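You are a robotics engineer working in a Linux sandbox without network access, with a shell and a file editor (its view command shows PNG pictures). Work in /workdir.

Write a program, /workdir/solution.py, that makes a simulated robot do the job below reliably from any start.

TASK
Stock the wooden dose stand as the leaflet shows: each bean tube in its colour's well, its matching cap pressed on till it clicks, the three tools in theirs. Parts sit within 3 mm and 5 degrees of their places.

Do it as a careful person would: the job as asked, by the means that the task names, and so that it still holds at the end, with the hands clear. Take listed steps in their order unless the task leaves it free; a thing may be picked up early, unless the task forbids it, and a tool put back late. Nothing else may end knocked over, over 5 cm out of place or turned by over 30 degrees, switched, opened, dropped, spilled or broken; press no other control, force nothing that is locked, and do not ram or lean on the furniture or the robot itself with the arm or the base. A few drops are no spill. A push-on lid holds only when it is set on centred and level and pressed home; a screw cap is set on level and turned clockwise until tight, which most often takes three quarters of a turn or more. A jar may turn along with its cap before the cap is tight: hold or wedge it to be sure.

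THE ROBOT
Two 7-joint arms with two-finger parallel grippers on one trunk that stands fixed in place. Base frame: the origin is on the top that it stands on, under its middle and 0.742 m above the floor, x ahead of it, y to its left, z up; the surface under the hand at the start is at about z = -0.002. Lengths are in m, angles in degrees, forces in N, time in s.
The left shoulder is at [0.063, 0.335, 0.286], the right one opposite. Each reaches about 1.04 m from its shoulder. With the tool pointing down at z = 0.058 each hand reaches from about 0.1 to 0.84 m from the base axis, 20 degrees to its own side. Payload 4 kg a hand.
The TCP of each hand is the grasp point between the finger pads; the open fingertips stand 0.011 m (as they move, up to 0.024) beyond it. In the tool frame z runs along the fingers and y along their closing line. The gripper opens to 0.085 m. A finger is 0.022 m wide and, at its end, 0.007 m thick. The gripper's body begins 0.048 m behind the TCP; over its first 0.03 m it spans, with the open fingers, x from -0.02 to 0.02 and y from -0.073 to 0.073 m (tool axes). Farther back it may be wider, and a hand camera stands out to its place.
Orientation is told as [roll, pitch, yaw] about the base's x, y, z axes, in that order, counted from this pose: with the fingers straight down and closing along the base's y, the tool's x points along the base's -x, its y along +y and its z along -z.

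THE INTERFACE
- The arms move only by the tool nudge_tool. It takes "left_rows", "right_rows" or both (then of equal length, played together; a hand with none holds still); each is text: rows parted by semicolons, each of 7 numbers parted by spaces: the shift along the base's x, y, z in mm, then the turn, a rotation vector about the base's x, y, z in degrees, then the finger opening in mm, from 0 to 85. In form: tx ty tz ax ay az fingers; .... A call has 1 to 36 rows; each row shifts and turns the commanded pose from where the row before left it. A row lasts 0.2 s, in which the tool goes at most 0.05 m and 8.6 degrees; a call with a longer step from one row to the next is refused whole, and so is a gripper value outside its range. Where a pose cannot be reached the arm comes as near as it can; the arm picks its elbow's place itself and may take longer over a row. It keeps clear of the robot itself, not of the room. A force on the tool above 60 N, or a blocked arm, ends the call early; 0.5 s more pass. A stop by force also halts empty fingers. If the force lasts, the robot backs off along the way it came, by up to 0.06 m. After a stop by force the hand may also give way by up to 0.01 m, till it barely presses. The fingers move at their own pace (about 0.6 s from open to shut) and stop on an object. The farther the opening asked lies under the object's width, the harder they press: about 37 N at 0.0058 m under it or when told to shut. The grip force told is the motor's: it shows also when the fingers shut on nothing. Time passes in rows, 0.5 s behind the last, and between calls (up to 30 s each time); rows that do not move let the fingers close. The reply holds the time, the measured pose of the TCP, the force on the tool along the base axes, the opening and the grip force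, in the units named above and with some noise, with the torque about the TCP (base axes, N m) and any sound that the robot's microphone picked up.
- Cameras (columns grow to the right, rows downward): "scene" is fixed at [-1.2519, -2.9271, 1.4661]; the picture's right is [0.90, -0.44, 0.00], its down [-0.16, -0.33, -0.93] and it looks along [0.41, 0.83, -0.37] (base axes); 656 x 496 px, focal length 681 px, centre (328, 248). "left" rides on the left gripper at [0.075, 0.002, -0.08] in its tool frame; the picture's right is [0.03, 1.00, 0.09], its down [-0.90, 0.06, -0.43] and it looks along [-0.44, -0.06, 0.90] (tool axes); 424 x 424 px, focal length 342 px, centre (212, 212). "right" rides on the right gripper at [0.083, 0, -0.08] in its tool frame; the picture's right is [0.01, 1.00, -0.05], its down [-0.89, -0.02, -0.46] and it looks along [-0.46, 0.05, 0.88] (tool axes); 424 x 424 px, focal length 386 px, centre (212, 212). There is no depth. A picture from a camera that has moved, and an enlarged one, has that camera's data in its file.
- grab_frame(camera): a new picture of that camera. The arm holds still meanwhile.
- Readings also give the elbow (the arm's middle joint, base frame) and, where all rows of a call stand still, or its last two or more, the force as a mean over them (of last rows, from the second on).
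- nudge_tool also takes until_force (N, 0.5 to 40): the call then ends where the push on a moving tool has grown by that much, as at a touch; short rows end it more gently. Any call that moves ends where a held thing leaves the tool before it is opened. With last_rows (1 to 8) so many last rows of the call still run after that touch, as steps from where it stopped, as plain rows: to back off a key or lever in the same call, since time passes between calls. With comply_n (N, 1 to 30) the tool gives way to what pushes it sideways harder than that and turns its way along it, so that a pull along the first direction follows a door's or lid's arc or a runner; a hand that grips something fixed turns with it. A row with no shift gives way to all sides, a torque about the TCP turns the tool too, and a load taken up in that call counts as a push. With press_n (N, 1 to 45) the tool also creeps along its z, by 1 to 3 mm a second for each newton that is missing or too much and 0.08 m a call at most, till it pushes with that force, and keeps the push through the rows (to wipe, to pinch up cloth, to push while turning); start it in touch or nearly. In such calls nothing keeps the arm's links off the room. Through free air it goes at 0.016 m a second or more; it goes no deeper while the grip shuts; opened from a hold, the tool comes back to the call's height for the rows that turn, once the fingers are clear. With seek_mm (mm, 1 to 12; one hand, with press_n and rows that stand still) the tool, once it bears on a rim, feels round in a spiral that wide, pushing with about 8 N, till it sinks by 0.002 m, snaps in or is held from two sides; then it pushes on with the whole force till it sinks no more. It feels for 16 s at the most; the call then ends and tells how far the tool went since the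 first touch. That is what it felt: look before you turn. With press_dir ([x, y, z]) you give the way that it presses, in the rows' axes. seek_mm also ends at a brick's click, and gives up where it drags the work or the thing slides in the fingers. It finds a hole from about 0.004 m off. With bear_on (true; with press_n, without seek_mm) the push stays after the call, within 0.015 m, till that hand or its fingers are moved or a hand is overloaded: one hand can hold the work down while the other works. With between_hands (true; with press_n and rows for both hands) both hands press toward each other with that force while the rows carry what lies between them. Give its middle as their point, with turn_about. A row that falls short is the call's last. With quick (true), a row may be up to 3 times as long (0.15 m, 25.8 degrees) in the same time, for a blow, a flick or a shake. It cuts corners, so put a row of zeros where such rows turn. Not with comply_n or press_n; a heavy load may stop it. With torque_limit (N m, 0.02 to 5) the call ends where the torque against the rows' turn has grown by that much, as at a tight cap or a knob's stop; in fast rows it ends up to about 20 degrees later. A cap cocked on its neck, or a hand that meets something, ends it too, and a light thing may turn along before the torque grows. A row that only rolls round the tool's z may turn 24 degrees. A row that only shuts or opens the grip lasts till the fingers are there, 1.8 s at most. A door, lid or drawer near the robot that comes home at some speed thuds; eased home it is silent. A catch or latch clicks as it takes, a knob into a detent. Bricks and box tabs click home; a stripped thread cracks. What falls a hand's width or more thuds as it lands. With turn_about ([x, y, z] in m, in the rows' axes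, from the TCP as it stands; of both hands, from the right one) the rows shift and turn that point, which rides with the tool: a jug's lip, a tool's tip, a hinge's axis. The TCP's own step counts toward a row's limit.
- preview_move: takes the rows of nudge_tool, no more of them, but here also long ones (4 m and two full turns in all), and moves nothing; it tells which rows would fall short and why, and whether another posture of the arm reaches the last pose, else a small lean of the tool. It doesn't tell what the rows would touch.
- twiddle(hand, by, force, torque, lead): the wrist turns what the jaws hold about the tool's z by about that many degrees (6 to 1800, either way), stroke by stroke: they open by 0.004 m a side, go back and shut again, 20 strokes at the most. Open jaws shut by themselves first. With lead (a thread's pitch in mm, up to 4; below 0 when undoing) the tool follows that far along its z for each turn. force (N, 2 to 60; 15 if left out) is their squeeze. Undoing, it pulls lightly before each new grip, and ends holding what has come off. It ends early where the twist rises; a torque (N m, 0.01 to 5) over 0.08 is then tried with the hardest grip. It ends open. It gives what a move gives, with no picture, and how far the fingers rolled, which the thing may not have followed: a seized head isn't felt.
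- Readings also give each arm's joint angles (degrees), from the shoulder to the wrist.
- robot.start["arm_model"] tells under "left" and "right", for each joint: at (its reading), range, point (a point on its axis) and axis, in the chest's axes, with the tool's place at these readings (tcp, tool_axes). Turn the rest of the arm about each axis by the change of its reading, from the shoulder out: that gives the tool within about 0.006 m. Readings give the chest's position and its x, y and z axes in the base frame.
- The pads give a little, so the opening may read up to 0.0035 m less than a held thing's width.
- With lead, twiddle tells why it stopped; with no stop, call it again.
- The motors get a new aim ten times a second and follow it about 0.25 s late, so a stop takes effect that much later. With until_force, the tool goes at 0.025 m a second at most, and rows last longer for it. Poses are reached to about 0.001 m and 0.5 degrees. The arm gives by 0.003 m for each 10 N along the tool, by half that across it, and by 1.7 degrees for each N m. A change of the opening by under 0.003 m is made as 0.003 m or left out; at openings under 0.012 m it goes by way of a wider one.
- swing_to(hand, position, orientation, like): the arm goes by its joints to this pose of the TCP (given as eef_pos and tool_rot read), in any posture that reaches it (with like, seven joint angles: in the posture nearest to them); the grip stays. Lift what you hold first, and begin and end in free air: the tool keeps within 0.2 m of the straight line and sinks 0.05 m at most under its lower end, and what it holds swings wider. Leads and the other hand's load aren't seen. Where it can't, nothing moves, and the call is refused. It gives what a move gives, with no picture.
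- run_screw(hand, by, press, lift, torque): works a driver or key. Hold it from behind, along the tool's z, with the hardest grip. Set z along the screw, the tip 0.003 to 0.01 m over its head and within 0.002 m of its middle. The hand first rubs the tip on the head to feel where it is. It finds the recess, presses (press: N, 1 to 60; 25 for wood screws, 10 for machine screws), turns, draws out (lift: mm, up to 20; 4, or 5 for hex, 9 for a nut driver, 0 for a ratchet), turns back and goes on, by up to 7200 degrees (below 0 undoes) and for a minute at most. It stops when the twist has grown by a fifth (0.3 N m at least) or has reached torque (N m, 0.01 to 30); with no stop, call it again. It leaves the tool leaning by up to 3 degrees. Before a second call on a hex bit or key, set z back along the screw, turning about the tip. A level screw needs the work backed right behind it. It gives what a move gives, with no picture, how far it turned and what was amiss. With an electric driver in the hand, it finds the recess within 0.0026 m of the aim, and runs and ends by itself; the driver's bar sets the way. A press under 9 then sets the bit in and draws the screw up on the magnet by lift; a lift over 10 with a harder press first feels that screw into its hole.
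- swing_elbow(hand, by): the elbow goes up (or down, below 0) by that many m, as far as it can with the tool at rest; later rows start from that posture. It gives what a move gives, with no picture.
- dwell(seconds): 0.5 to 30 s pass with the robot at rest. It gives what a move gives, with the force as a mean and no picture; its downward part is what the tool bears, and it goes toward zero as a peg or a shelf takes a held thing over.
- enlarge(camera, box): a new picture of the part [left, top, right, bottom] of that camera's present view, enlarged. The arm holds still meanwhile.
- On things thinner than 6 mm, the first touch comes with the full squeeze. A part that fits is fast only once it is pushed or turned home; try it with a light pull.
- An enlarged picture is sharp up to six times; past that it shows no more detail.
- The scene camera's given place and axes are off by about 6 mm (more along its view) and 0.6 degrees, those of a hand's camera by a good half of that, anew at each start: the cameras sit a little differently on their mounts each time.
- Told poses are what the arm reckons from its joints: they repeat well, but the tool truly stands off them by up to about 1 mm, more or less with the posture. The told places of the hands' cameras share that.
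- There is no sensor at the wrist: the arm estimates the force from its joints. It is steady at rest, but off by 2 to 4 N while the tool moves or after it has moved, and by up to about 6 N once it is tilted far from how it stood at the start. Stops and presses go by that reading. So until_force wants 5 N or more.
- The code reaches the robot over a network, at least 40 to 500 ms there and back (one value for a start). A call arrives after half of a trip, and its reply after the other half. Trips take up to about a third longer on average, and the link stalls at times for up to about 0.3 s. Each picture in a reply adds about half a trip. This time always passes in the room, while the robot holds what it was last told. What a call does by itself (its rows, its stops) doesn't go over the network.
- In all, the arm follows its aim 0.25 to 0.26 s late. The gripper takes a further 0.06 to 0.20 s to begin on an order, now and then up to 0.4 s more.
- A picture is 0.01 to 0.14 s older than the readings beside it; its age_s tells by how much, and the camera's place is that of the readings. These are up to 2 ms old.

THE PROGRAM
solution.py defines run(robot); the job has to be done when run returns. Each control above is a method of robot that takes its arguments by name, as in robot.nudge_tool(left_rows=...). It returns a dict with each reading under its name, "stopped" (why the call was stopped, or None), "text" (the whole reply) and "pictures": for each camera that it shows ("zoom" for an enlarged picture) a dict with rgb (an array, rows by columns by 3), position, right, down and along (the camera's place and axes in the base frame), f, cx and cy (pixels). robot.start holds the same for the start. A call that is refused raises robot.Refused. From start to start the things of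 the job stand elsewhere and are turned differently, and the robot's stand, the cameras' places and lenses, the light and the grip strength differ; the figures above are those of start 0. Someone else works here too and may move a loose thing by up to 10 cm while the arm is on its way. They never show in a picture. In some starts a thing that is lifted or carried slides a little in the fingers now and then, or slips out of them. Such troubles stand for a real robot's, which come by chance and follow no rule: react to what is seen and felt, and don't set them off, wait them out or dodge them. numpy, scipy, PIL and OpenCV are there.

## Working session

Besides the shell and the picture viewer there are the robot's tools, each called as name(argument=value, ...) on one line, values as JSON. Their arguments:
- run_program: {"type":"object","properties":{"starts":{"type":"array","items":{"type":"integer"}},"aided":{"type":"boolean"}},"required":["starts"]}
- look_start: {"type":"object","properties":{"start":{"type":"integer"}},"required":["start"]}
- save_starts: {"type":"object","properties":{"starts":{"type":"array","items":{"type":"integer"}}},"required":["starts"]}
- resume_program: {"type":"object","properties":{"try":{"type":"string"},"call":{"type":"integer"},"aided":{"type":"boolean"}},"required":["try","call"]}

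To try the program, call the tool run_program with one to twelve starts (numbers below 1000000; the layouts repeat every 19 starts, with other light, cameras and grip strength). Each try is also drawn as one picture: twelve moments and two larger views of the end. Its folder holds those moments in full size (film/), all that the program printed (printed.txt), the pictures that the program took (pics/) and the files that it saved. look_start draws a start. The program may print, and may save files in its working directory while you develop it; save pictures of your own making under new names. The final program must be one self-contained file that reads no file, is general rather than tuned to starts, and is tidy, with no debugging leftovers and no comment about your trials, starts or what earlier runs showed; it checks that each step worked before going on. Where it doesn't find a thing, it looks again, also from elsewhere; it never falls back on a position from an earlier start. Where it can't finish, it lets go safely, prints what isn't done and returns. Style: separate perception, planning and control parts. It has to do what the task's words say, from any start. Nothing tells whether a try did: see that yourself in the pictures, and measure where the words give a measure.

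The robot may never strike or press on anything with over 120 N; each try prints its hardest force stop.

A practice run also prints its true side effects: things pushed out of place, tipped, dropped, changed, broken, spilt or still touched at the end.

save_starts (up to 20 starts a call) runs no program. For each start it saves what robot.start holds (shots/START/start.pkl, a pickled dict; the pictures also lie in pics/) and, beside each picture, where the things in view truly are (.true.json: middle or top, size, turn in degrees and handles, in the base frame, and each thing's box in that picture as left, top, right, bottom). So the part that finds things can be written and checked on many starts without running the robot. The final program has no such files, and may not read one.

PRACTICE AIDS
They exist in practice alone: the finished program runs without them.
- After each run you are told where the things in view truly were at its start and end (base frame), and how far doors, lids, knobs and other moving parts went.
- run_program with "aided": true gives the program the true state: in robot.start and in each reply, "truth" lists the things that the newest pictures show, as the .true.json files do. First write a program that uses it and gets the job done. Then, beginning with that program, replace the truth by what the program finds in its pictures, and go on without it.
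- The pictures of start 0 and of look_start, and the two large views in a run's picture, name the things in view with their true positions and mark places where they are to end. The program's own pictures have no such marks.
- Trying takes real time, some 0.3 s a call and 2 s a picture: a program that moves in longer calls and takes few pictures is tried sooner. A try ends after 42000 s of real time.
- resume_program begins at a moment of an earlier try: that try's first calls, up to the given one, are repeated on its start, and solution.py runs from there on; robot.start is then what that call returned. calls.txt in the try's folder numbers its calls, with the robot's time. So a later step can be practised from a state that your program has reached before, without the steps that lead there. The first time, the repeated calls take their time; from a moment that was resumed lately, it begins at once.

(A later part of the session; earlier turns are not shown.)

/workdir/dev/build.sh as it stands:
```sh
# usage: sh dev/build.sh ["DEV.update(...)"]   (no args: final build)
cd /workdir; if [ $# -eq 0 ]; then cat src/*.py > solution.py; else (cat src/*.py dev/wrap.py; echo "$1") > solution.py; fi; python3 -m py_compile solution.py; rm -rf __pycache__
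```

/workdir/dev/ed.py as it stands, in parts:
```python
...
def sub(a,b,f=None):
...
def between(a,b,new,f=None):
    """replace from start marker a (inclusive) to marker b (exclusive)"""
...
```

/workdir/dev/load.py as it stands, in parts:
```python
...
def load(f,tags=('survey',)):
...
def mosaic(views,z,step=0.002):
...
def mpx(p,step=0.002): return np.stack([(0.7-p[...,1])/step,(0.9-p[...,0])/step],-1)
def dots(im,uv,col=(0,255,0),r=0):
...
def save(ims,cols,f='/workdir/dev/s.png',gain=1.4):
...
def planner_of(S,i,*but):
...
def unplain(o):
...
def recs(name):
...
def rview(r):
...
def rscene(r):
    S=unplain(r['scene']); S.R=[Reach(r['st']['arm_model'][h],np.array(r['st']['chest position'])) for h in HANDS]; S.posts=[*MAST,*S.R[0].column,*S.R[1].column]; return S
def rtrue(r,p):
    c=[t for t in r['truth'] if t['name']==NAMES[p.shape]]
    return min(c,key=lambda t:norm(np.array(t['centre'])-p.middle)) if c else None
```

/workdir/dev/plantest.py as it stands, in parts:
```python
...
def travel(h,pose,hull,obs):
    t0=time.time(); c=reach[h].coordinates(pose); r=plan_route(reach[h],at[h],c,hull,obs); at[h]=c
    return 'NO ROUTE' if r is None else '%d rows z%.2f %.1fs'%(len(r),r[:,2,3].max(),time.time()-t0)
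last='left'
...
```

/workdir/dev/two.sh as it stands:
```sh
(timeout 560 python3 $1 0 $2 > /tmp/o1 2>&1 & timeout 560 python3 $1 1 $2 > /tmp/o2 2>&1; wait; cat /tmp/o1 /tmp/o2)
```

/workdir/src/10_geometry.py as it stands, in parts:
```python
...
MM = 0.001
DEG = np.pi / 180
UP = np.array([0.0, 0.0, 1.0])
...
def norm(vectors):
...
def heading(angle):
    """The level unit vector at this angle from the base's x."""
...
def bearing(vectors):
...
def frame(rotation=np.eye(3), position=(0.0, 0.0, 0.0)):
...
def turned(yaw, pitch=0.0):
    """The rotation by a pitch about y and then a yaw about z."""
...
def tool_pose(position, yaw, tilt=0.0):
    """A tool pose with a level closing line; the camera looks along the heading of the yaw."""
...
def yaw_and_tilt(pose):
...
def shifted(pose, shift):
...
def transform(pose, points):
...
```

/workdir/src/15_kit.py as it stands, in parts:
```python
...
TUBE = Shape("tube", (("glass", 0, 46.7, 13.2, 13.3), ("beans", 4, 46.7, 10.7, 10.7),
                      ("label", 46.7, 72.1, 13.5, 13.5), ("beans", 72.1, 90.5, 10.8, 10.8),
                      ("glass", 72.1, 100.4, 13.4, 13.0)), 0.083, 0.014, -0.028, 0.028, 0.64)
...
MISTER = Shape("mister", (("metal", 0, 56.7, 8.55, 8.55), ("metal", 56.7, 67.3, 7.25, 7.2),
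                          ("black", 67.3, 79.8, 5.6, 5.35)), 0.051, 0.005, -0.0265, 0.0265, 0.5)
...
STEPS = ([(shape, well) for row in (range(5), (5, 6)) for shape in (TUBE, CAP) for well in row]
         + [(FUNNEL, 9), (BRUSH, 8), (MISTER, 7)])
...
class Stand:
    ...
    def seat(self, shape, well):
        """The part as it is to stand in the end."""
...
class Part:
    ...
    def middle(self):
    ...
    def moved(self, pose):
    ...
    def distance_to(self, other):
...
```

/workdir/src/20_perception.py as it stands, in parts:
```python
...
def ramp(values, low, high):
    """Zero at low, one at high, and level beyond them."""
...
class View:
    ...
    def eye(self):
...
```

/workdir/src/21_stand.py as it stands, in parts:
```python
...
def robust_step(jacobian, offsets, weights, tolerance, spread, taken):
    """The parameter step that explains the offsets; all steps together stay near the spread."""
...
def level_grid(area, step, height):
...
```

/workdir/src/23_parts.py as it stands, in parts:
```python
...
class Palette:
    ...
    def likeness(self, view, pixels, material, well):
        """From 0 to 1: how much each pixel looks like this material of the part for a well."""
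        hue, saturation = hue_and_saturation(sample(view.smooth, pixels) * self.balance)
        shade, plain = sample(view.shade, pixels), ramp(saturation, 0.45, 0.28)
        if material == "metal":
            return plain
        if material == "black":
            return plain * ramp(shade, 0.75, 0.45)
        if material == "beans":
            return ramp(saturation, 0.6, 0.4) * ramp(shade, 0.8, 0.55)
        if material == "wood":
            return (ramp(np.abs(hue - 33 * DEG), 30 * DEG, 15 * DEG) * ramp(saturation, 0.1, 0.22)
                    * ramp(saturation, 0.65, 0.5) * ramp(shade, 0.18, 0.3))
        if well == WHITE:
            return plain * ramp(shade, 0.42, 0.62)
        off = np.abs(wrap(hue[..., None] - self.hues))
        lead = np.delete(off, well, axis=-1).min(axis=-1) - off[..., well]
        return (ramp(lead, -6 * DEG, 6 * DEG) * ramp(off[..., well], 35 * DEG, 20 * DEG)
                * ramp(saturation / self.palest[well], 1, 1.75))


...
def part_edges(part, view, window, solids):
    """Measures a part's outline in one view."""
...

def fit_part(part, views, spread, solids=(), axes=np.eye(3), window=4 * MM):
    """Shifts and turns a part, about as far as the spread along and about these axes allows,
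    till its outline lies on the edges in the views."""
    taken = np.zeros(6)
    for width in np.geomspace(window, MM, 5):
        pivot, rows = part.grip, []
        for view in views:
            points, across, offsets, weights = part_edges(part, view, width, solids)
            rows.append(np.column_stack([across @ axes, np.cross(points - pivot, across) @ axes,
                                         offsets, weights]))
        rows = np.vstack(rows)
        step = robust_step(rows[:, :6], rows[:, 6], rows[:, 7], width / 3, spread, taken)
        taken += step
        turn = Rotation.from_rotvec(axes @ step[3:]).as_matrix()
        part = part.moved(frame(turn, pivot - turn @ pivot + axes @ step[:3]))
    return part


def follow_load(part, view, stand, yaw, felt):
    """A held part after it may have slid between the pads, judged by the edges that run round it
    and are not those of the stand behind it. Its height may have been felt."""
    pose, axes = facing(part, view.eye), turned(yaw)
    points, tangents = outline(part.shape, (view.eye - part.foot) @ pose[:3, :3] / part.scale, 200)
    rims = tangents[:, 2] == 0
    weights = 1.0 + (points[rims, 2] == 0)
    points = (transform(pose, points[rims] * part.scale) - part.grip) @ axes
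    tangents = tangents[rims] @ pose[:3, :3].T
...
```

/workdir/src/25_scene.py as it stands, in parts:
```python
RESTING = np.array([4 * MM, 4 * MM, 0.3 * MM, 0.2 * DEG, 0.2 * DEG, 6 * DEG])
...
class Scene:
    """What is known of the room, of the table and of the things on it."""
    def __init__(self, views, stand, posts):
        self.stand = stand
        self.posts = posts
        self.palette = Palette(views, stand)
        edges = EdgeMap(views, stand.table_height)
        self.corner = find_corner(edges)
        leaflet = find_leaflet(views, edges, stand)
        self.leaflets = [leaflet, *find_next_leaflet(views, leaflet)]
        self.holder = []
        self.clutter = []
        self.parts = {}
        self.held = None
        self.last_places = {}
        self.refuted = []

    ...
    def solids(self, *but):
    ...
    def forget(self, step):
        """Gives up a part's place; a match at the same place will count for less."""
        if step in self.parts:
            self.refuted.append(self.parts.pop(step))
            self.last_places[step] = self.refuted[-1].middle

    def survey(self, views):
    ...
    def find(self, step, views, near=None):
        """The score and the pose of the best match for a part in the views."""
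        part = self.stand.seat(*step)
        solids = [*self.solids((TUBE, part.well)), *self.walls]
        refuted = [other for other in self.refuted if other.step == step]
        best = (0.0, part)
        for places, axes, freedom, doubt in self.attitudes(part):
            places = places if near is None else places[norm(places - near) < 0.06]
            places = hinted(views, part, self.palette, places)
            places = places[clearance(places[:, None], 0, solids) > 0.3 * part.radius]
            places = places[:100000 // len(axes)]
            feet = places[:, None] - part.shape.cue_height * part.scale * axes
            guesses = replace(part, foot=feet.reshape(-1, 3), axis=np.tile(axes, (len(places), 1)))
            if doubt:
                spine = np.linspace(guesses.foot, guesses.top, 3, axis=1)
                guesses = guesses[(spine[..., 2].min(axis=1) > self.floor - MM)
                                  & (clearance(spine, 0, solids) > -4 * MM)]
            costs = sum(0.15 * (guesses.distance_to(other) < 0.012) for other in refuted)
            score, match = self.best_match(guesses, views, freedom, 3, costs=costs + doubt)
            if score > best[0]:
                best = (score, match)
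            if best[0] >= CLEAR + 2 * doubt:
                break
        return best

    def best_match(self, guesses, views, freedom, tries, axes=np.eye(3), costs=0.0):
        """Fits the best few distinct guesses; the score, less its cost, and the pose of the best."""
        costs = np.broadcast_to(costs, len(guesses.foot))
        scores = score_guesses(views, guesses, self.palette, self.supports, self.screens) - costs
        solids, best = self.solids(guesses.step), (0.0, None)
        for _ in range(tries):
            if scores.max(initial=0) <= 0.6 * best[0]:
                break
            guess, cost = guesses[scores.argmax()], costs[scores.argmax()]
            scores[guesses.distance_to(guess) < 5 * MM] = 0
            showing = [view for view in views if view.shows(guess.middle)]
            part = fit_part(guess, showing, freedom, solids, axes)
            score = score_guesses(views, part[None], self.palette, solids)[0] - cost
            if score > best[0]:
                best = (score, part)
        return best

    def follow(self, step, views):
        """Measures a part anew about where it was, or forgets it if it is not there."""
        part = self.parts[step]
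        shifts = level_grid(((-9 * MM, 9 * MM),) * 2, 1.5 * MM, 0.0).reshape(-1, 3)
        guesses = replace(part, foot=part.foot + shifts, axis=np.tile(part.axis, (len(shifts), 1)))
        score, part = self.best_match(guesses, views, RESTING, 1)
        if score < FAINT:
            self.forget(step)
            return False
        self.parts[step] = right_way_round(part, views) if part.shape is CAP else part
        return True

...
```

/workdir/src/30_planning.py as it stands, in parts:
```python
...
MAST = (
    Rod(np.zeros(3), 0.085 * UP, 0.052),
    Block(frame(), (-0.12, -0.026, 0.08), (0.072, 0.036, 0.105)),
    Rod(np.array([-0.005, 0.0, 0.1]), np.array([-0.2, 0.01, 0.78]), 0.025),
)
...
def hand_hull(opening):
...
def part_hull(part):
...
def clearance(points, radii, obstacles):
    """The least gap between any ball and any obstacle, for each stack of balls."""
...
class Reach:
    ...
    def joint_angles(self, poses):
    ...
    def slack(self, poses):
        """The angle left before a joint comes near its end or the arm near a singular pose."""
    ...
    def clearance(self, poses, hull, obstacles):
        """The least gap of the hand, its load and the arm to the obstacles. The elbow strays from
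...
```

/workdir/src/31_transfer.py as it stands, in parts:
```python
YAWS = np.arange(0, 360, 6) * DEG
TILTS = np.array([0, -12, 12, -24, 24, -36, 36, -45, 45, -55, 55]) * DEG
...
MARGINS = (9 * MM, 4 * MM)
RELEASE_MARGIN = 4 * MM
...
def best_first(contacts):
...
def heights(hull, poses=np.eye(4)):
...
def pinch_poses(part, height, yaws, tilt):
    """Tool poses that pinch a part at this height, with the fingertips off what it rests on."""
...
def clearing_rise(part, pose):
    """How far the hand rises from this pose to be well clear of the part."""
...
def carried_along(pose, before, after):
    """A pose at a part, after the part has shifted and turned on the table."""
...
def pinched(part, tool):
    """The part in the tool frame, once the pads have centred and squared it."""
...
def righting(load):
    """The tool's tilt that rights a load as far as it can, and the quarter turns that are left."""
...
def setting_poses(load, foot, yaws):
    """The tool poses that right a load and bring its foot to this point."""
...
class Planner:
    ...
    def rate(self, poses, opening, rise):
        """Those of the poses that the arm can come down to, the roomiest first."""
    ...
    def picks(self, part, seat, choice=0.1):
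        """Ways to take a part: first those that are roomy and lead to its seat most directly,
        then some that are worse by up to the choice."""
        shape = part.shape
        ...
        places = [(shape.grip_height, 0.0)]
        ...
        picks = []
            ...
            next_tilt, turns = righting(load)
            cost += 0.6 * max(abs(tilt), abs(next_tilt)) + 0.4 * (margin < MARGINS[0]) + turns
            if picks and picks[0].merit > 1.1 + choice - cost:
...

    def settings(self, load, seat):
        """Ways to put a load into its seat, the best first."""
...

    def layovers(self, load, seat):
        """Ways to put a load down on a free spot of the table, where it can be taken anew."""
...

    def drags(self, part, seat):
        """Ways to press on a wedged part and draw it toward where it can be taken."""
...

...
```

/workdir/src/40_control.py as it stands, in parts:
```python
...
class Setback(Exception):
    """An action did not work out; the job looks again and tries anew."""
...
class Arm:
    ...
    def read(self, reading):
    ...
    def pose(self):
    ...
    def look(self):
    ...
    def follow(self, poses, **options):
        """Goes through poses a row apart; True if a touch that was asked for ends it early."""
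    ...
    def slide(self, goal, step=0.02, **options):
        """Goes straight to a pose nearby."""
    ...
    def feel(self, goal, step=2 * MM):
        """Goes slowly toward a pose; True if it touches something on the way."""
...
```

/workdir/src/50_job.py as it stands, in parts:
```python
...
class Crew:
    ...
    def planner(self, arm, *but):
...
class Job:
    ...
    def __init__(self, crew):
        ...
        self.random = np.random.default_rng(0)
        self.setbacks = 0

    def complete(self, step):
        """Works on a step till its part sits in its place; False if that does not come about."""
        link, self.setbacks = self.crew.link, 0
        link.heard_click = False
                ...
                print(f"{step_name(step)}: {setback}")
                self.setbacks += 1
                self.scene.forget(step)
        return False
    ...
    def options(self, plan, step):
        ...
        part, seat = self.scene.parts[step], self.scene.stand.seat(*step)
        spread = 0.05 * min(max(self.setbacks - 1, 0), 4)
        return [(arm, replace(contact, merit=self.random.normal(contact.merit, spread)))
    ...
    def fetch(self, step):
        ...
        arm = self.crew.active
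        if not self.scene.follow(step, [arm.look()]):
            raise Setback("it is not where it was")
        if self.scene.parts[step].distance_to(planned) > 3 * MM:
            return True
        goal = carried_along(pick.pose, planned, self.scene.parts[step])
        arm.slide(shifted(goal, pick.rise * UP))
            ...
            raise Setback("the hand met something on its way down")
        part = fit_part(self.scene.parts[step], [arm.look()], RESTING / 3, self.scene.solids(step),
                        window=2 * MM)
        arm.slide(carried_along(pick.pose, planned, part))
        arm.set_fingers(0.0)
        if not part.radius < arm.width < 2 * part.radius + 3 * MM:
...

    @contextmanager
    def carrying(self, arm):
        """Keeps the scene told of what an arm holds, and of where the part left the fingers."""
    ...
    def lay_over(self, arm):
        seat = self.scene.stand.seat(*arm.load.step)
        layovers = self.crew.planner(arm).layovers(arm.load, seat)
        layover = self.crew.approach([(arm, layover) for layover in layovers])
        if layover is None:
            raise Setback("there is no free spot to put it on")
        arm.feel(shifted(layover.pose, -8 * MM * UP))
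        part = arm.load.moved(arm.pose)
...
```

```bash
cd /workdir && cat dev/plan2.py; cat > /tmp/a.py <<'E'
exec(open('/workdir/dev/load.py').read())
r=recs('016*start21')[139]; S=rscene(r); st=(MISTER,7); p=S.parts[st]; seat=S.stand.seat(*st); print(p.foot,p.axis,seat.foot)
for i in (0,1):
    P=planner_of(S,i,st)
    for tilt in sorted(TILTS):
        out=[]
        for yaws in bearing(p.axis)+np.array([[0.0],[np.pi]]):
            poses=pinch_poses(p,p.shape.grip_height,yaws,tilt); load=pinched(p,poses[0]); nt,turns=righting(load)
            ra=P.rate(poses,0.036,clearing_rise(p,poses[0])); se=P.settings(load,seat)
            out.append('yaw %4.0f pick %5s next %3.0f/%d set %s'%(yaws[0]/DEG,'%.2f'%ra[0].merit if ra else '-',nt/DEG,turns,'%.2f@%.0f'%(se[0].merit,yaw_and_tilt(se[0].pose)[0]/DEG) if se else '-'))
        print(i,'%4.0f'%(tilt/DEG),' | '.join(o.ljust(48) for o in out))
E
python3 /tmp/a.py
```

```text
exec(open('/workdir/dev/load.py').read())
PARK=(-16,.30,.65,180,40)
for f in LITE[int(sys.argv[1])::2]:
    c=f.replace('/data/','/cache/'); d,V=lite(f)
    if os.path.exists(c):
        S=pickle.load(open(c,'rb'))
        S.parts={(SH[k[0].name],k[1]):replace(p,shape=SH[k[0].name]) for k,p in S.parts.items()}
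    else: S=scene_of(d,V); S.survey(V); pickle.dump(S,open(c,'wb'))
    print(f[-10:],flush=True); at=[r.station(*PARK) for r in S.R]; T=time.time()
    P=lambda i,*but:Planner(S.R[i],[*S.obstacles(*but),*S.R[1-i].body(S.R[1-i].pose(S.R[1-i].station(*PARK)))],S.floor)
    act=0
    for step in STEPS:
        part=S.parts[step]; seat=S.stand.seat(*step); t0=time.time()
        opts=sorted([(g.merit+0.25*(i==act),i,g) for i in (0,1) for g in P(i,step).picks(part,seat)],key=lambda o:-o[0]); t1=time.time()
        if not opts: print('  NO PICK',step[0].name,step[1],part.foot); S.parts[step]=seat; continue
        m,i,g=opts[0]; R=S.R[i]
        if i!=act: at[i]=R.station(*PARK)
        sw=i!=act; act=i; r1=P(i).route(at[i],R.coordinates(g.above),hand_hull(round(g.opening,3))); load=pinched(part,g.pose)
        ss=P(i,step,(TUBE,step[1])).settings(load,seat); r2=None
        if ss: r2=P(i,step).route(R.coordinates(g.above),R.coordinates(ss[0].above),hand_hull(round(2*part.radius,3))+part_hull(load)); at[i]=R.coordinates(shifted(ss[0].pose,0.06*UP))
        if g.merit<0.7 or not ss or ss[0].merit<0.7 or r1 is None or r2 is None or time.time()-t0>6:
            print('  ',step[0].name,step[1],part.foot[:2].round(2),'LR'[i],'m %.2f'%g.merit,np.round(np.array(yaw_and_tilt(g.pose))/DEG),'set %.2f'%(ss[0].merit if ss else -9),r1 and len(r1),r2 and len(r2),'%.1f+%.1fs'%(t1-t0,time.time()-t1))
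        S.parts[step]=seat
    print('  total %.0f'%(time.time()-T))
[ 0.52844192 -0.32576746  0.00151237] [-0.95361147 -0.30103948  0.00062998] [ 0.26284501 -0.03036238  0.00850015]
0  -55 yaw -162 pick     - next -55/1 set -             | yaw   18 pick     - next  35/0 set 0.67@-168    
0  -45 yaw -162 pick     - next -45/1 set -             | yaw   18 pick     - next  45/0 set 1.13@-168    
0  -36 yaw -162 pick     - next -36/1 set -             | yaw   18 pick     - next  54/0 set 1.05@-168    
0  -24 yaw -162 pick     - next -24/1 set -             | yaw   18 pick     - next -24/1 set -            
0  -12 yaw -162 pick     - next -12/1 set -             | yaw   18 pick     - next -12/1 set -            
0    0 yaw -162 pick     - next   0/1 set -             | yaw   18 pick     - next  -0/1 set -            
0   12 yaw -162 pick     - next  12/1 set -             | yaw   18 pick     - next  12/1 set -            
0   24 yaw -162 pick     - next  24/1 set -             | yaw   18 pick     - next  24/1 set -            
0   36 yaw -162 pick     - next -54/0 set 1.01@18       | yaw   18 pick     - next  36/1 set -            
0   45 yaw -162 pick     - next -45/0 set 1.14@12       | yaw   18 pick     - next  45/1 set -            
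0   55 yaw -162 pick     - next -35/0 set 0.68@12       | yaw   18 pick     - next  55/1 set -            
1  -55 yaw -162 pick     - next -55/1 set -             | yaw   18 pick     - next  35/0 set 0.38@-174    
1  -45 yaw -162 pick     - next -45/1 set -             | yaw   18 pick     - next  45/0 set -            
1  -36 yaw -162 pick     - next -36/1 set -             | yaw   18 pick     - next  54/0 set -            
1  -24 yaw -162 pick  0.66 next -24/1 set -             | yaw   18 pick     - next -24/1 set -            
1  -12 yaw -162 pick  1.25 next -12/1 set -             | yaw   18 pick     - next -12/1 set -            
1    0 yaw -162 pick  1.29 next   0/1 set -             | yaw   18 pick     - next  -0/1 set -            
1   12 yaw -162 pick     - next  12/1 set -             | yaw   18 pick     - next  12/1 set -            
1   24 yaw -162 pick     - next  24/1 set -             | yaw   18 pick     - next  24/1 set -            
1   36 yaw -162 pick     - next -54/0 set -             | yaw   18 pick     - next  36/1 set -            
1   45 yaw -162 pick     - next -45/0 set 0.74@6        | yaw   18 pick     - next  45/1 set -            
1   55 yaw -162 pick     - next -35/0 set 0.51@12       | yaw   18 pick     - next  55/1 set -            
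```

```bash
cd /workdir && cat > /tmp/a.py <<'E'
exec(open('/workdir/dev/load.py').read())
R=recs('016*start21'); r=R[141]; S=rscene(r); st=(MISTER,7); load=unplain(r['load']); seat=S.stand.seat(*st)
t=time.time(); L=planner_of(S,1).layovers(load,seat); print(time.time()-t)
print([(l.pose[:2,3].round(2).tolist(),round(yaw_and_tilt(l.pose)[0]/DEG),round(float(l.merit),2)) for l in L])
V=[rview(x) for x in R[:10]]
for v in V: v.pose=v.told@[x for x in R if x['hand']==v.hand][-1]['err']
ims=[]
for i in (0,1):
  for tilt in (45,-45):
    m=mosaic(V,S.floor); P=planner_of(S,i); t=time.time()
    dots(m,mpx(S.clutter[0].tree.data),(255,0,255))
    for spot in level_grid(((0.1,0.65),(-0.55,0.45)),0.07,S.floor+0.022).reshape(-1,3):
        for c in P.rate(tool_pose(spot,YAWS[::5],tilt*DEG),0.036,0.04):
            if c.merit>0.8: cv2.line(m,tuple(mpx(spot).astype(int)),tuple(mpx(spot-0.04*c.pose[:3,2]).astype(int)),(0,255,0))
    print(time.time()-t); ims.append(m)
save(ims,2,gain=1.2)
E
python3 /tmp/a.py
```

```text
2.079460382461548
[([0.48, -0.34], -180, 1.6), ([0.48, -0.34], -162, 1.59), ([0.48, -0.33], -234, 1.56), ([0.49, -0.35], -72, 1.52), ([0.49, -0.35], -90, 1.5), ([0.48, -0.35], -144, 1.47), ([0.48, -0.35], -126, 1.45), ([0.4, -0.29], -54, 1.32), ([0.4, -0.27], 36, 1.32), ([0.39, -0.29], -72, 1.29), ([0.38, -0.27], -216, 1.28), ([0.39, -0.29], -108, 1.26), ([0.38, -0.28], -198, 1.25), ([0.38, -0.29], -126, 1.24), ([0.49, -0.33], 72, 1.03), ([0.5, -0.33], 36, 0.93), ([0.39, -0.27], 72, 0.62), ([0.39, -0.27], -252, 0.56)]
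0.04380321502685547
0.0430598258972168
0.044829607009887695
0.04343247413635254
```

View /workdir/dev/s.png

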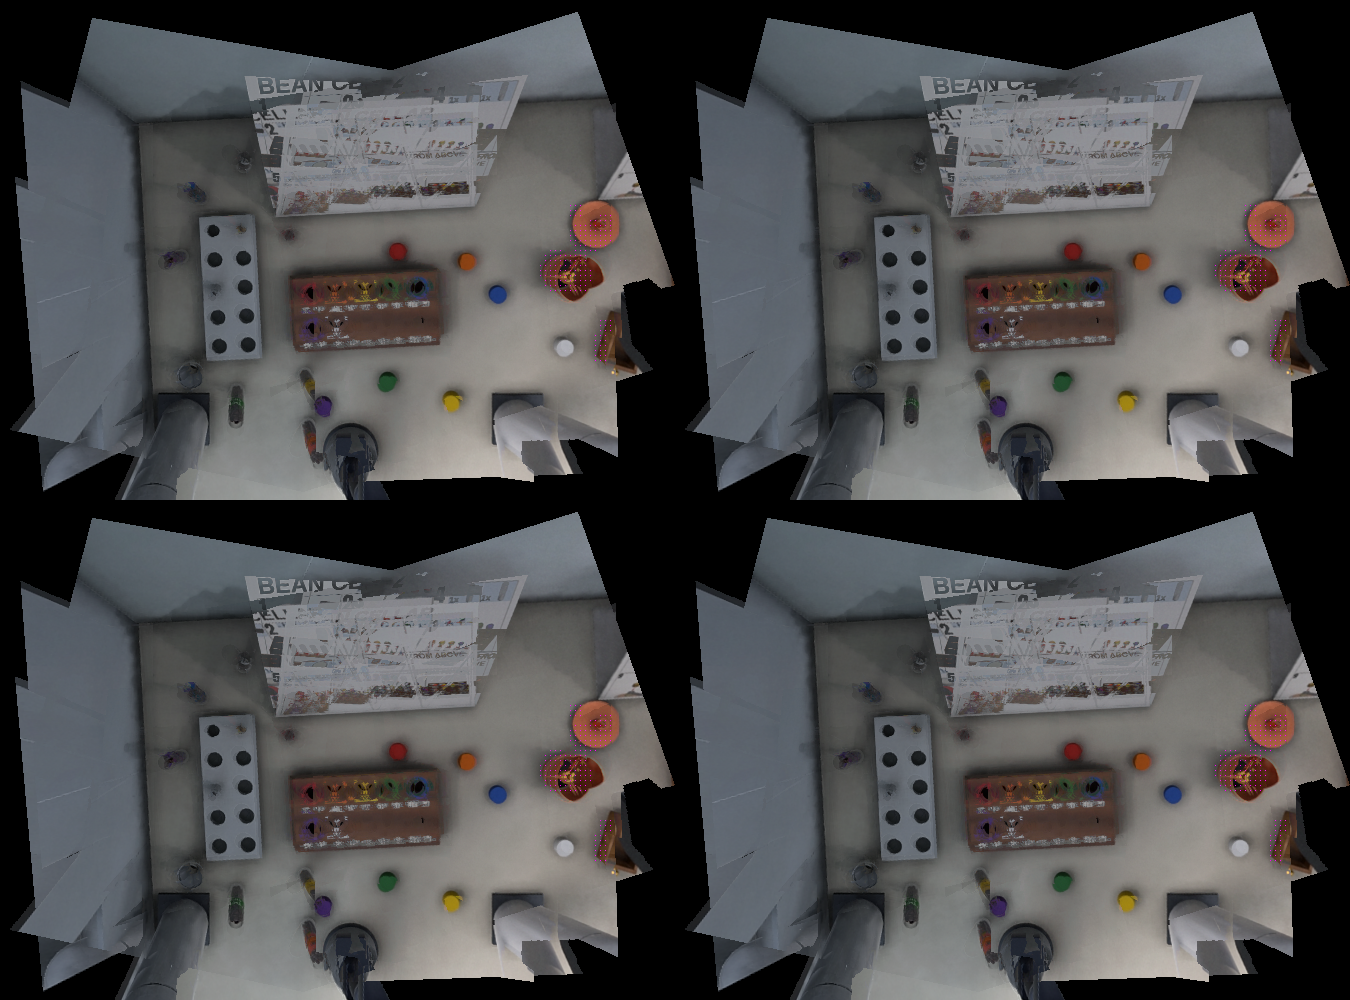

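```bash
cd /workdir && cat > /tmp/a.py <<'E'
exec(open('/workdir/dev/load.py').read())
R=recs('016*start21'); r=R[141]; S=rscene(r); st=(MISTER,7); load=unplain(r['load']); seat=S.stand.seat(*st); P=planner_of(S,1)
for l in P.layovers(load,seat)[:18]:
    p=load.moved(l.pose); out=[]
    for tilt,s in ((45,0),(-45,np.pi)):
        q=pinch_poses(p,p.shape.grip_height,np.array([bearing(p.axis)+s]),tilt*DEG); h=hand_hull(0.036)
        out.append('slack %4.0f h %.1f gap %5.1f j%s'%(P.reach.slack(q)[0]/DEG,(heights(h,q).min()-S.floor)/MM,P.reach.clearance(q,h,P.obstacles)[0]/MM,(P.reach.joint_angles(q)[0]/DEG).round().astype(int)))
    print(p.middle[:2].round(2),'%4.0f'%(bearing(p.axis)/DEG),*out)
print(P.reach.limits/DEG)
V=[rview(x) for x in R[:10]]
for v in V: v.pose=v.told@[x for x in R if x['hand']==v.hand][-1]['err']
ims=[]
for i in (0,1):
  for tilt in (45,-45):
    m=mosaic(V,S.floor); P=planner_of(S,i); t=time.time()
    for spot in level_grid(((0.1,0.65),(-0.55,0.45)),0.07,S.floor+0.028).reshape(-1,3):
        for c in P.rate(tool_pose(spot,YAWS[::5],tilt*DEG),0.036,0.04):
            if c.merit>0.8: cv2.line(m,tuple(mpx(spot).astype(int)),tuple(mpx(spot-0.04*c.pose[:3,2]).astype(int)),(0,255,0))
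    print(time.time()-t); ims.append(m)
save(ims,2,gain=1.2)
E
python3 /tmp/a.py
```

```text
[ 0.49 -0.34]  180 slack  -43 h 3.0 gap -12.9 j[  -3   59    0  155 -178   79 -178] slack  -43 h 3.0 gap -12.9 j[  -3   59    0  155 -178   79    2]
[ 0.49 -0.34] -162 slack  -14 h 3.0 gap -47.8 j[ -23   55    0  149 -149   65 -162] slack  -14 h 3.0 gap -47.8 j[ -23   55    0  149 -149   65   18]
[ 0.49 -0.34]  126 slack  -12 h 3.0 gap  14.4 j[  33   51    0  126   90   45 -175] slack   17 h 3.0 gap  14.4 j[ 33  51   0 126  90  45   5]
[ 0.49 -0.34]  -72 slack   10 h 3.0 gap -14.6 j[-26  61   0  81 -32  75 153] slack   37 h 3.0 gap -48.7 j[-26  61   0  81 -32  75 -27]
[ 0.49 -0.34]  -90 slack   10 h 3.0 gap  -2.4 j[-31  57   0  95 -43  63 153] slack   48 h 3.0 gap -16.7 j[-31  57   0  95 -43  63 -27]
[ 0.49 -0.34] -144 slack   -6 h 3.0 gap -44.2 j[ -33   51    0  138 -118   49 -169] slack    5 h 3.0 gap -44.2 j[ -33   51    0  138 -118   49   11]
[ 0.49 -0.34] -126 slack  -10 h 3.0 gap -42.4 j[-36  51   0 124 -85  45 173] slack   19 h 3.0 gap -42.4 j[-36  51   0 124 -85  45  -7]
[ 0.39 -0.28]  -54 slack    0 h 3.0 gap  -2.9 j[-17  56   0  96 -27  69 163] slack   43 h 3.0 gap  -2.9 j[-17  56   0  96 -27  69 -17]
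[ 0.39 -0.28]   36 slack   -7 h 3.0 gap -30.5 j[  20   61    0   81   11   82 -170] slack   30 h 3.0 gap -46.3 j[20 61  0 81 11 82 10]
[ 0.39 -0.28]  -72 slack   -0 h 3.0 gap -17.9 j[-24  54   0 107 -37  60 163] slack   36 h 3.0 gap -17.9 j[-24  54   0 107 -37  60 -17]
[ 0.39 -0.28]  144 slack   -3 h 3.0 gap   2.8 j[ 56  53   0 146 107  48 154] slack   -3 h 3.0 gap -22.3 j[ 56  53   0 146 107  48 -26]
[ 0.39 -0.28] -108 slack  -14 h 3.0 gap -47.6 j[ -36   50    0  132  -75   44 -177] slack   11 h 3.0 gap -47.6 j[-36  50   0 132 -75  44   3]
[ 0.39 -0.28]  162 slack  -17 h 3.0 gap  24.4 j[ 52  66   0 160 135  71 135] slack  -17 h 3.0 gap  14.9 j[ 52  66   0 160 135  71 -45]
[ 0.39 -0.28] -126 slack   -2 h 3.0 gap -31.0 j[ -38   53    0  145 -106   47 -154] slack   -2 h 3.0 gap -31.0 j[ -38   53    0  145 -106   47   26]
[ 0.49 -0.34]   72 slack   10 h 3.0 gap -31.0 j[  24   61    0   83   33   73 -153] slack   39 h 3.0 gap -63.3 j[24 61  0 83 33 73 27]
[ 0.49 -0.34]   36 slack    2 h 3.0 gap -71.4 j[  12   69    0   59   17   94 -161] slack   18 h 3.0 gap -71.4 j[12 69  0 59 17 94 19]
[ 0.39 -0.28]   72 slack    0 h 3.0 gap  19.7 j[  35   56    0   96   27   68 -163] slack   44 h 3.0 gap  17.4 j[35 56  0 96 27 68 17]
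[ 0.39 -0.28]  108 slack   -6 h 3.0 gap -37.3 j[  48   51    0  119   53   50 -169] slack   24 h 3.0 gap -37.3 j[ 48  51   0 119  53  50  11]
[170. 121. 170. 143. 135. 112. 163.]
0.9650120735168457
1.505117416381836
1.011427402496338
1.7993223667144775
```

View /workdir/dev/s.png

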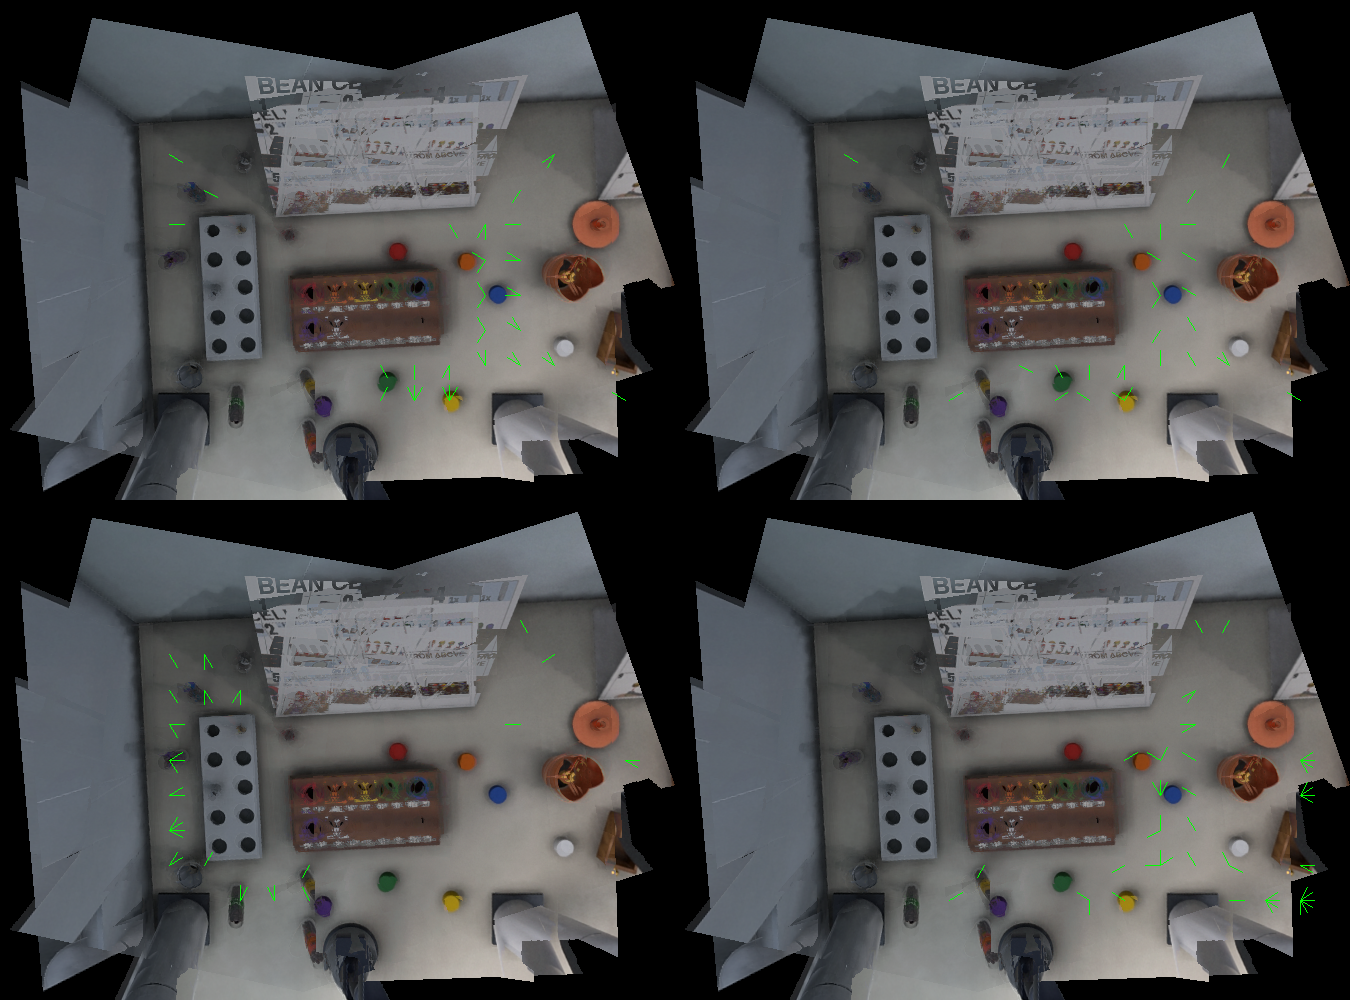

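```bash
cd /workdir && cat > /tmp/e.py <<'E'
exec(open('/workdir/dev/ed.py').read())
between("    def layovers(self","    def drags(self",'''    def layovers(self, load, seat, planners, random):
        """Ways to put a load down on a free spot, where one of the planners can take it anew."""
        spots = random.uniform((0.12, -0.42, self.floor), (0.6, 0.42, self.floor), (1500, 3))
        trial = setting_poses(load, np.zeros(3), 0.0)
        sink = min(heights(part_hull(load), trial).min(), heights(hand_hull(0.0), trial).min() - 2 * MM)
        poses = setting_poses(load, spots - sink * UP, random.choice(YAWS, len(spots)))
        room = clearance(transform(poses, part_hull(load).centres[::5]), 0, self.obstacles)
        ways = self.rate(poses[room > 0.025], 2 * (load.radius + RELEASE_MARGIN), 0.03)
        layovers = []
        for way in sorted(ways, key=lambda way: -random.normal(way.merit, 0.15)):
            onward = [pick.merit for planner in planners
                      for pick in planner.picks(load.moved(way.pose), seat)]
            layovers = best_first([*layovers, replace(way, merit=way.merit + max(onward, default=-4))])
            if layovers[0].merit > 2.4 - 0.02 * len(layovers):
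                break
        return layovers

''')
sub("0.4 * (margin < MARGINS[0]) + turns","0.4 * (margin < MARGINS[0]) + 1.6 * turns")
sub('''        layovers = self.crew.planner(arm).layovers(arm.load, seat)
''','''        planners = [self.crew.planner(either) for either in self.crew.arms]
        layovers = self.crew.planner(arm).layovers(arm.load, seat, planners, self.random)
''')
sub("arm.feel(shifted(layover.pose, -8 * MM * UP))","arm.feel(shifted(layover.pose, -0.015 * UP))")
E
python3 /tmp/e.py; cat > /tmp/a.py <<'E'
exec(open('/workdir/dev/load.py').read())
R=recs('016*start21'); r=R[141]; S=rscene(r); st=(MISTER,7); load=unplain(r['load']); seat=S.stand.seat(*st); PP=[planner_of(S,0),planner_of(S,1)]; rng=np.random.default_rng(0)
for ld in (load,load,load,unplain(R[113]['load']),load.moved(frame(turned(0,0.8))),load.moved(frame(turned(0,-0.8)))):
    t=time.time(); L=PP[1].layovers(ld,seat,PP,rng); print(np.round(righting(ld),2),'%.1fs'%(time.time()-t),len(L),[(l.pose[:2,3].round(2).tolist(),round(yaw_and_tilt(l.pose)[0]/DEG),round(float(l.merit),2)) for l in L[:3]])
E
python3 /tmp/a.py; python3 dev/show.py 4 400 016_21:56 016_21:82 016_33:66 016_33:88; grep -n "v82\b\|v82-" runs/016_start21/log.txt;  grep -n "v66-" runs/016_start33/log.txt
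```

```text
[0. 1.] 5.7s 25 [([0.53, -0.34], -186, 1.91), ([0.41, -0.24], -186, 1.88), ([0.5, -0.36], -264, 1.64)]
[0. 1.] 6.2s 24 [([0.42, -0.3], -204, 2.05), ([0.43, -0.01], -84, 1.9), ([0.47, -0.32], -192, 1.71)]
[0. 1.] 4.0s 16 [([0.45, -0.28], -204, 2.09), ([0.45, -0.28], -72, 1.93), ([0.4, -0.25], -156, 1.87)]
[-0.  0.] 1.3s 1 [([0.39, 0.14], 24, 2.51)]
[-0.8  1. ] 6.2s 30 [([0.16, -0.24], -210, 1.82), ([0.43, -0.14], 84, 1.78), ([0.36, -0.26], -222, 1.28)]
[-0.77  0.  ] 2.8s 2 [([0.44, -0.22], -228, 2.5), ([0.17, -0.43], 66, 2.2)]
154:    follow tube6 v82-82 False 0.44 moved [0. 0. 0.] true-seen [-0.1  1.2  0.7] tilt 0 
143:    follow tube6 v66-66 True 0.83 moved [ 8.6 10.  -0. ] true-seen [-8.1 -9.9 -0.1] tilt 0 
```

View /workdir/dev/s.png

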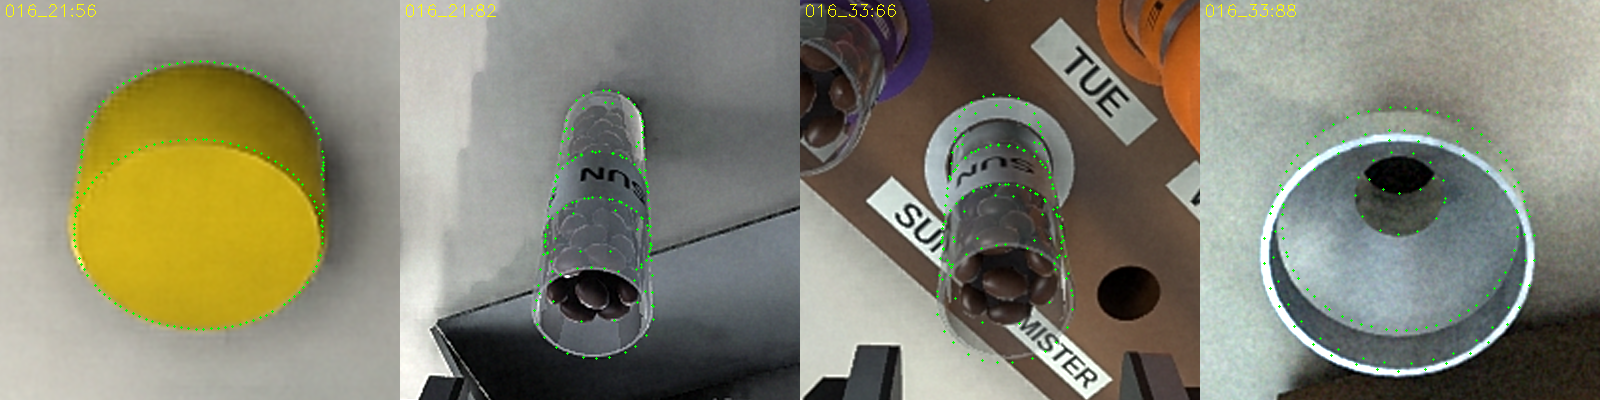

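```bash
cd /workdir && cat > /tmp/e.py <<'E'
exec(open('/workdir/dev/ed.py').read())
sub("score, part = self.best_match(guesses, views, RESTING, 1)","score, part = self.best_match(guesses, views, RESTING, 1, costs=(norm(shifts) / 0.02) ** 2)")
sub("return plain * ramp(shade, 0.42, 0.62)","return plain * ramp(shade, 0.35, 0.55)")
sub("def best_match(self, guesses, views, freedom, tries, axes=np.eye(3), costs=0.0):","def best_match(self, guesses, views, freedom, tries, costs):")
sub("part = fit_part(guess, showing, freedom, solids, axes)","part = fit_part(guess, showing, freedom, solids)")
sub("freedom, 3, costs=costs + doubt)","freedom, 3, costs + doubt)")
sub("RESTING, 1, costs=(norm","RESTING, 1, (norm")
E
python3 /tmp/e.py; cat > dev/follow_t.py <<'E'
exec(open('/workdir/dev/load.py').read())
G={}; ob=Scene.best_match
def bm(self,*a): r=ob(self,*a); G['s']=r[0]; G['p']=r[1]; return r
Scene.best_match=bm
rng=np.random.default_rng(0); E={}
for f in sorted(glob.glob(f'/workdir/runs/{sys.argv[2]}/rec.pkl')):
    R=recs(f)[:140]
    for a,r in list(zip(R,R[1:])):
        if r['load'] or r['tag'].split('/')[-1] not in ('fetch','insert'): continue
        st=unplain(r['step']); 
        if (st[0] is TUBE)!=int(sys.argv[1]): continue
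        S=rscene(r); v=rview(r); p=S.parts[st]; t=rtrue(r,p)
        if not t or norm(t['centre']-p.middle)>0.006: continue
        kind='after' if r['tag'].endswith('insert') else 'down' if a['tag']==r['tag'] and r['pose'][2,3]<a['pose'][2,3]-0.02 else 'hover'
        S.follow(st,[v]); s=G['s']; e=norm((G['p'].middle-t['centre'])[:2])/MM if G['p'] else 99; fs=[]
        for k in range(2):
            q=replace(p,foot=p.foot+rng.uniform(0.025,0.04)*heading(rng.uniform(0,7))); S.parts[st]=q; S.follow(st,[v]); fs.append(G['s'])
        E.setdefault((st[0].name+'w'*(st[1]==6),kind),[]).append((s,e,max(fs)))
        if s<0.55 or e>2: print(f[-19:-8],r['n'],st[0].name,st[1],kind,'%.2f %.1f'%(s,e))
for k,e in sorted(E.items()): e=np.array(e); print(k,len(e),'true min %.2f med %.2f  err med %.1f max %.1f  false max %.2f'%(e[:,0].min(),np.median(e[:,0]),np.median(e[:,1]),e[:,1].max(),e[:,2].max()))
E
sh dev/two.sh dev/follow_t.py '016*'
```

```text
('brush', 'after') 2 true min 0.72 med 0.76  err med 0.6 max 0.7  false max 0.00
('brush', 'down') 5 true min 1.03 med 1.28  err med 0.8 max 1.5  false max 0.40
('brush', 'hover') 5 true min 1.11 med 1.23  err med 1.0 max 1.2  false max 0.35
('cap', 'after') 18 true min 0.73 med 0.86  err med 0.5 max 1.3  false max 0.36
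('cap', 'down') 19 true min 0.90 med 1.04  err med 0.5 max 1.8  false max 0.50
('cap', 'hover') 21 true min 0.95 med 1.08  err med 0.6 max 1.3  false max 0.10
('capw', 'after') 2 true min 0.70 med 0.76  err med 0.7 max 0.7  false max 0.13
('capw', 'down') 3 true min 0.76 med 0.81  err med 0.6 max 1.2  false max 0.04
('capw', 'hover') 3 true min 0.88 med 0.90  err med 0.7 max 1.3  false max 0.10
('funnel', 'after') 3 true min 1.02 med 1.14  err med 0.5 max 0.6  false max 0.05
('funnel', 'down') 4 true min 0.92 med 0.95  err med 0.6 max 1.2  false max 0.07
('funnel', 'hover') 6 true min 0.88 med 1.01  err med 0.7 max 1.3  false max 0.02
('mister', 'after') 1 true min 1.13 med 1.13  err med 0.1 max 0.1  false max 0.47
('mister', 'down') 4 true min 1.12 med 1.18  err med 0.8 max 1.0  false max 0.39
('mister', 'hover') 5 true min 1.05 med 1.25  err med 0.5 max 0.6  false max 0.14
016_start21 92 tube 6 down 0.31 1.0
('tube', 'after') 18 true min 0.68 med 0.90  err med 0.7 max 1.4  false max 0.41
('tube', 'down') 18 true min 0.82 med 1.05  err med 0.8 max 1.3  false max 0.07
('tube', 'hover') 18 true min 0.85 med 1.08  err med 0.7 max 1.2  false max 0.00
('tubew', 'after') 3 true min 0.72 med 0.99  err med 0.4 max 0.9  false max 0.33
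('tubew', 'down') 3 true min 0.31 med 0.86  err med 0.7 max 1.0  false max 0.26
('tubew', 'hover') 4 true min 0.71 med 0.88  err med 0.8 max 1.1  false max 0.32
```

```bash
cd /workdir && cat > /tmp/e.py <<'E'
exec(open('/workdir/dev/ed.py').read())
sub("return plain * ramp(shade, 0.35, 0.55)","return plain * (ramp(shade, 0.28, 0.48) if material == \"label\" else ramp(shade, 0.42, 0.62))")
sub('''        part = fit_part(self.scene.parts[step], [arm.look()], RESTING / 3, self.scene.solids(step),
                        window=2 * MM)
        arm.slide(carried_along(pick.pose, planned, part))
''','''        if not self.stays(planned, arm):
            arm.slide(pick.above)
            return True
        part = self.scene.parts[step]
        arm.slide(carried_along(pick.pose, planned, part))
''')
sub('''        if not self.scene.follow(step, [arm.look()]):
            raise Setback("it is not where it was")
        if self.scene.parts[step].distance_to(planned) > 3 * MM:
            return True
''','''        if not self.stays(planned, arm):
            return True
''')
sub('''    @contextmanager
    def carrying''','''    def stays(self, part, arm):
        """Measures a part anew; whether it is still about where it was."""
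        return (self.scene.follow(part.step, [arm.look()])
                and self.scene.parts[part.step].distance_to(part) < 3.5 * MM)

    @contextmanager
    def carrying''')
between("def fit_part(","def follow_load",'''def fit_part(part, views, spread, solids):
    """Shifts and turns a part, about as far as the spread along and about the base's axes allows,
    till its outline lies on the edges in the views."""
    taken = np.zeros(6)
    for window in np.geomspace(4 * MM, MM, 5):
        pivot, rows = part.grip, []
        for view in views:
            points, across, offsets, weights = part_edges(part, view, window, solids)
            rows.append(np.column_stack([across, np.cross(points - pivot, across), offsets, weights]))
        rows = np.vstack(rows)
        step = robust_step(rows[:, :6], rows[:, 6], rows[:, 7], window / 3, spread, taken)
        taken += step
        turn = Rotation.from_rotvec(step[3:]).as_matrix()
        part = part.moved(frame(turn, pivot - turn @ pivot + step[:3]))
    return part


''')
E
python3 /tmp/e.py; sh dev/build.sh "DEV.update(steps=[14,15,16],repeat=4)"; sh dev/two.sh dev/scene_t.py
```

```text
/009_0.pkl 17 3+31s [array([ 0.496, -0.017])] [0.365 0.201]
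009_12.pkl 17 2+23s [array([ 0.442, -0.039])] [0.359 0.183]
    tube 3 0.88 err 2.2 az 1.00 1s
    tube 6 0.97 err 2.5 az 1.00 2s
    funnel 9 0.91 err 2.5 az 1.00 2s
009_16.pkl 17 3+25s [array([ 0.474, -0.046])] [0.388 0.231]
/009_5.pkl 17 3+26s [array([0.504, 0.   ])] [0.385 0.307]
/013_0.pkl 17 3+26s [array([ 0.496, -0.017])] [0.363 0.201]
014_21.pkl 17 2+25s [array([0.473, 0.025])] [0.33  0.238]
014_32.pkl 17 2+28s [array([ 0.488, -0.009])] [0.368 0.248]
014_34.pkl 17 3+22s [array([ 0.44 , -0.008])] [0.35  0.284]
009_11.pkl 17 3+28s [array([ 0.504, -0.062])] [0.418 0.283]
009_14.pkl 17 3+26s [array([ 0.545, -0.029])] [0.445 0.224]
/009_4.pkl 17 2+28s [array([0.498, 0.009])] [0.371 0.308]
    funnel 9 1.03 err 3.8 az 1.00 2s
/009_6.pkl 17 3+27s [array([0.517, 0.096])] [0.389 0.361]
    tube 6 1.16 err 2.6 az 1.00 2s
014_20.pkl 17 3+30s [array([0.532, 0.   ])] [0.393 0.305]
    cap 2 1.12 err 2.0 az 1.00 1s
    cap 6 0.84 err 3.0 az 1.00 1s
014_28.pkl 17 3+25s [array([0.468, 0.02 ])] [0.342 0.27 ]
014_33.pkl 17 3+24s [] [0.443 0.226]
```

```bash
cd /workdir && cat > /tmp/e.py <<'E'
exec(open('/workdir/dev/ed.py').read())
sub('''        self.setbacks = 0

''','''
''')
sub("link, self.setbacks = self.crew.link, 0","link = self.crew.link")
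sub("                self.setbacks += 1\n","")
sub("spread = 0.05 * min(max(self.setbacks - 1, 0), 4)","spread = 0.05 * np.clip(len(self.scene.refuted[step]) - 1, 0, 4)")
sub("self.refuted = []","self.refuted = {step: [] for step in STEPS}")
sub('''            self.refuted.append(self.parts.pop(step))
            self.last_places[step] = self.refuted[-1].middle
''','''            self.last_places[step] = self.parts[step].middle
            self.refuted[step].append(self.parts.pop(step))
''')
sub("        refuted = [other for other in self.refuted if other.step == step]\n","")
sub("< 0.012) for other in refuted)","< 0.012) for other in self.refuted[step])")
sub("S.posts=[*MAST,*S.R[0].column,*S.R[1].column]; return S","S.posts=[*MAST,*S.R[0].column,*S.R[1].column]\n    if isinstance(S.refuted,list): S.refuted={s:[p for p in S.refuted if p.step==s] for s in STEPS}\n    return S",f='/workdir/dev/load.py')
sub("for k,p in S.parts.items()}\n    return S","for k,p in S.parts.items()}; S.refuted={s:[] for s in STEPS}\n    return S",f='/workdir/dev/load.py')
E
python3 /tmp/e.py; sh dev/build.sh "DEV.update(steps=[14,15,16],repeat=4)"
```

```text
(no output)
```

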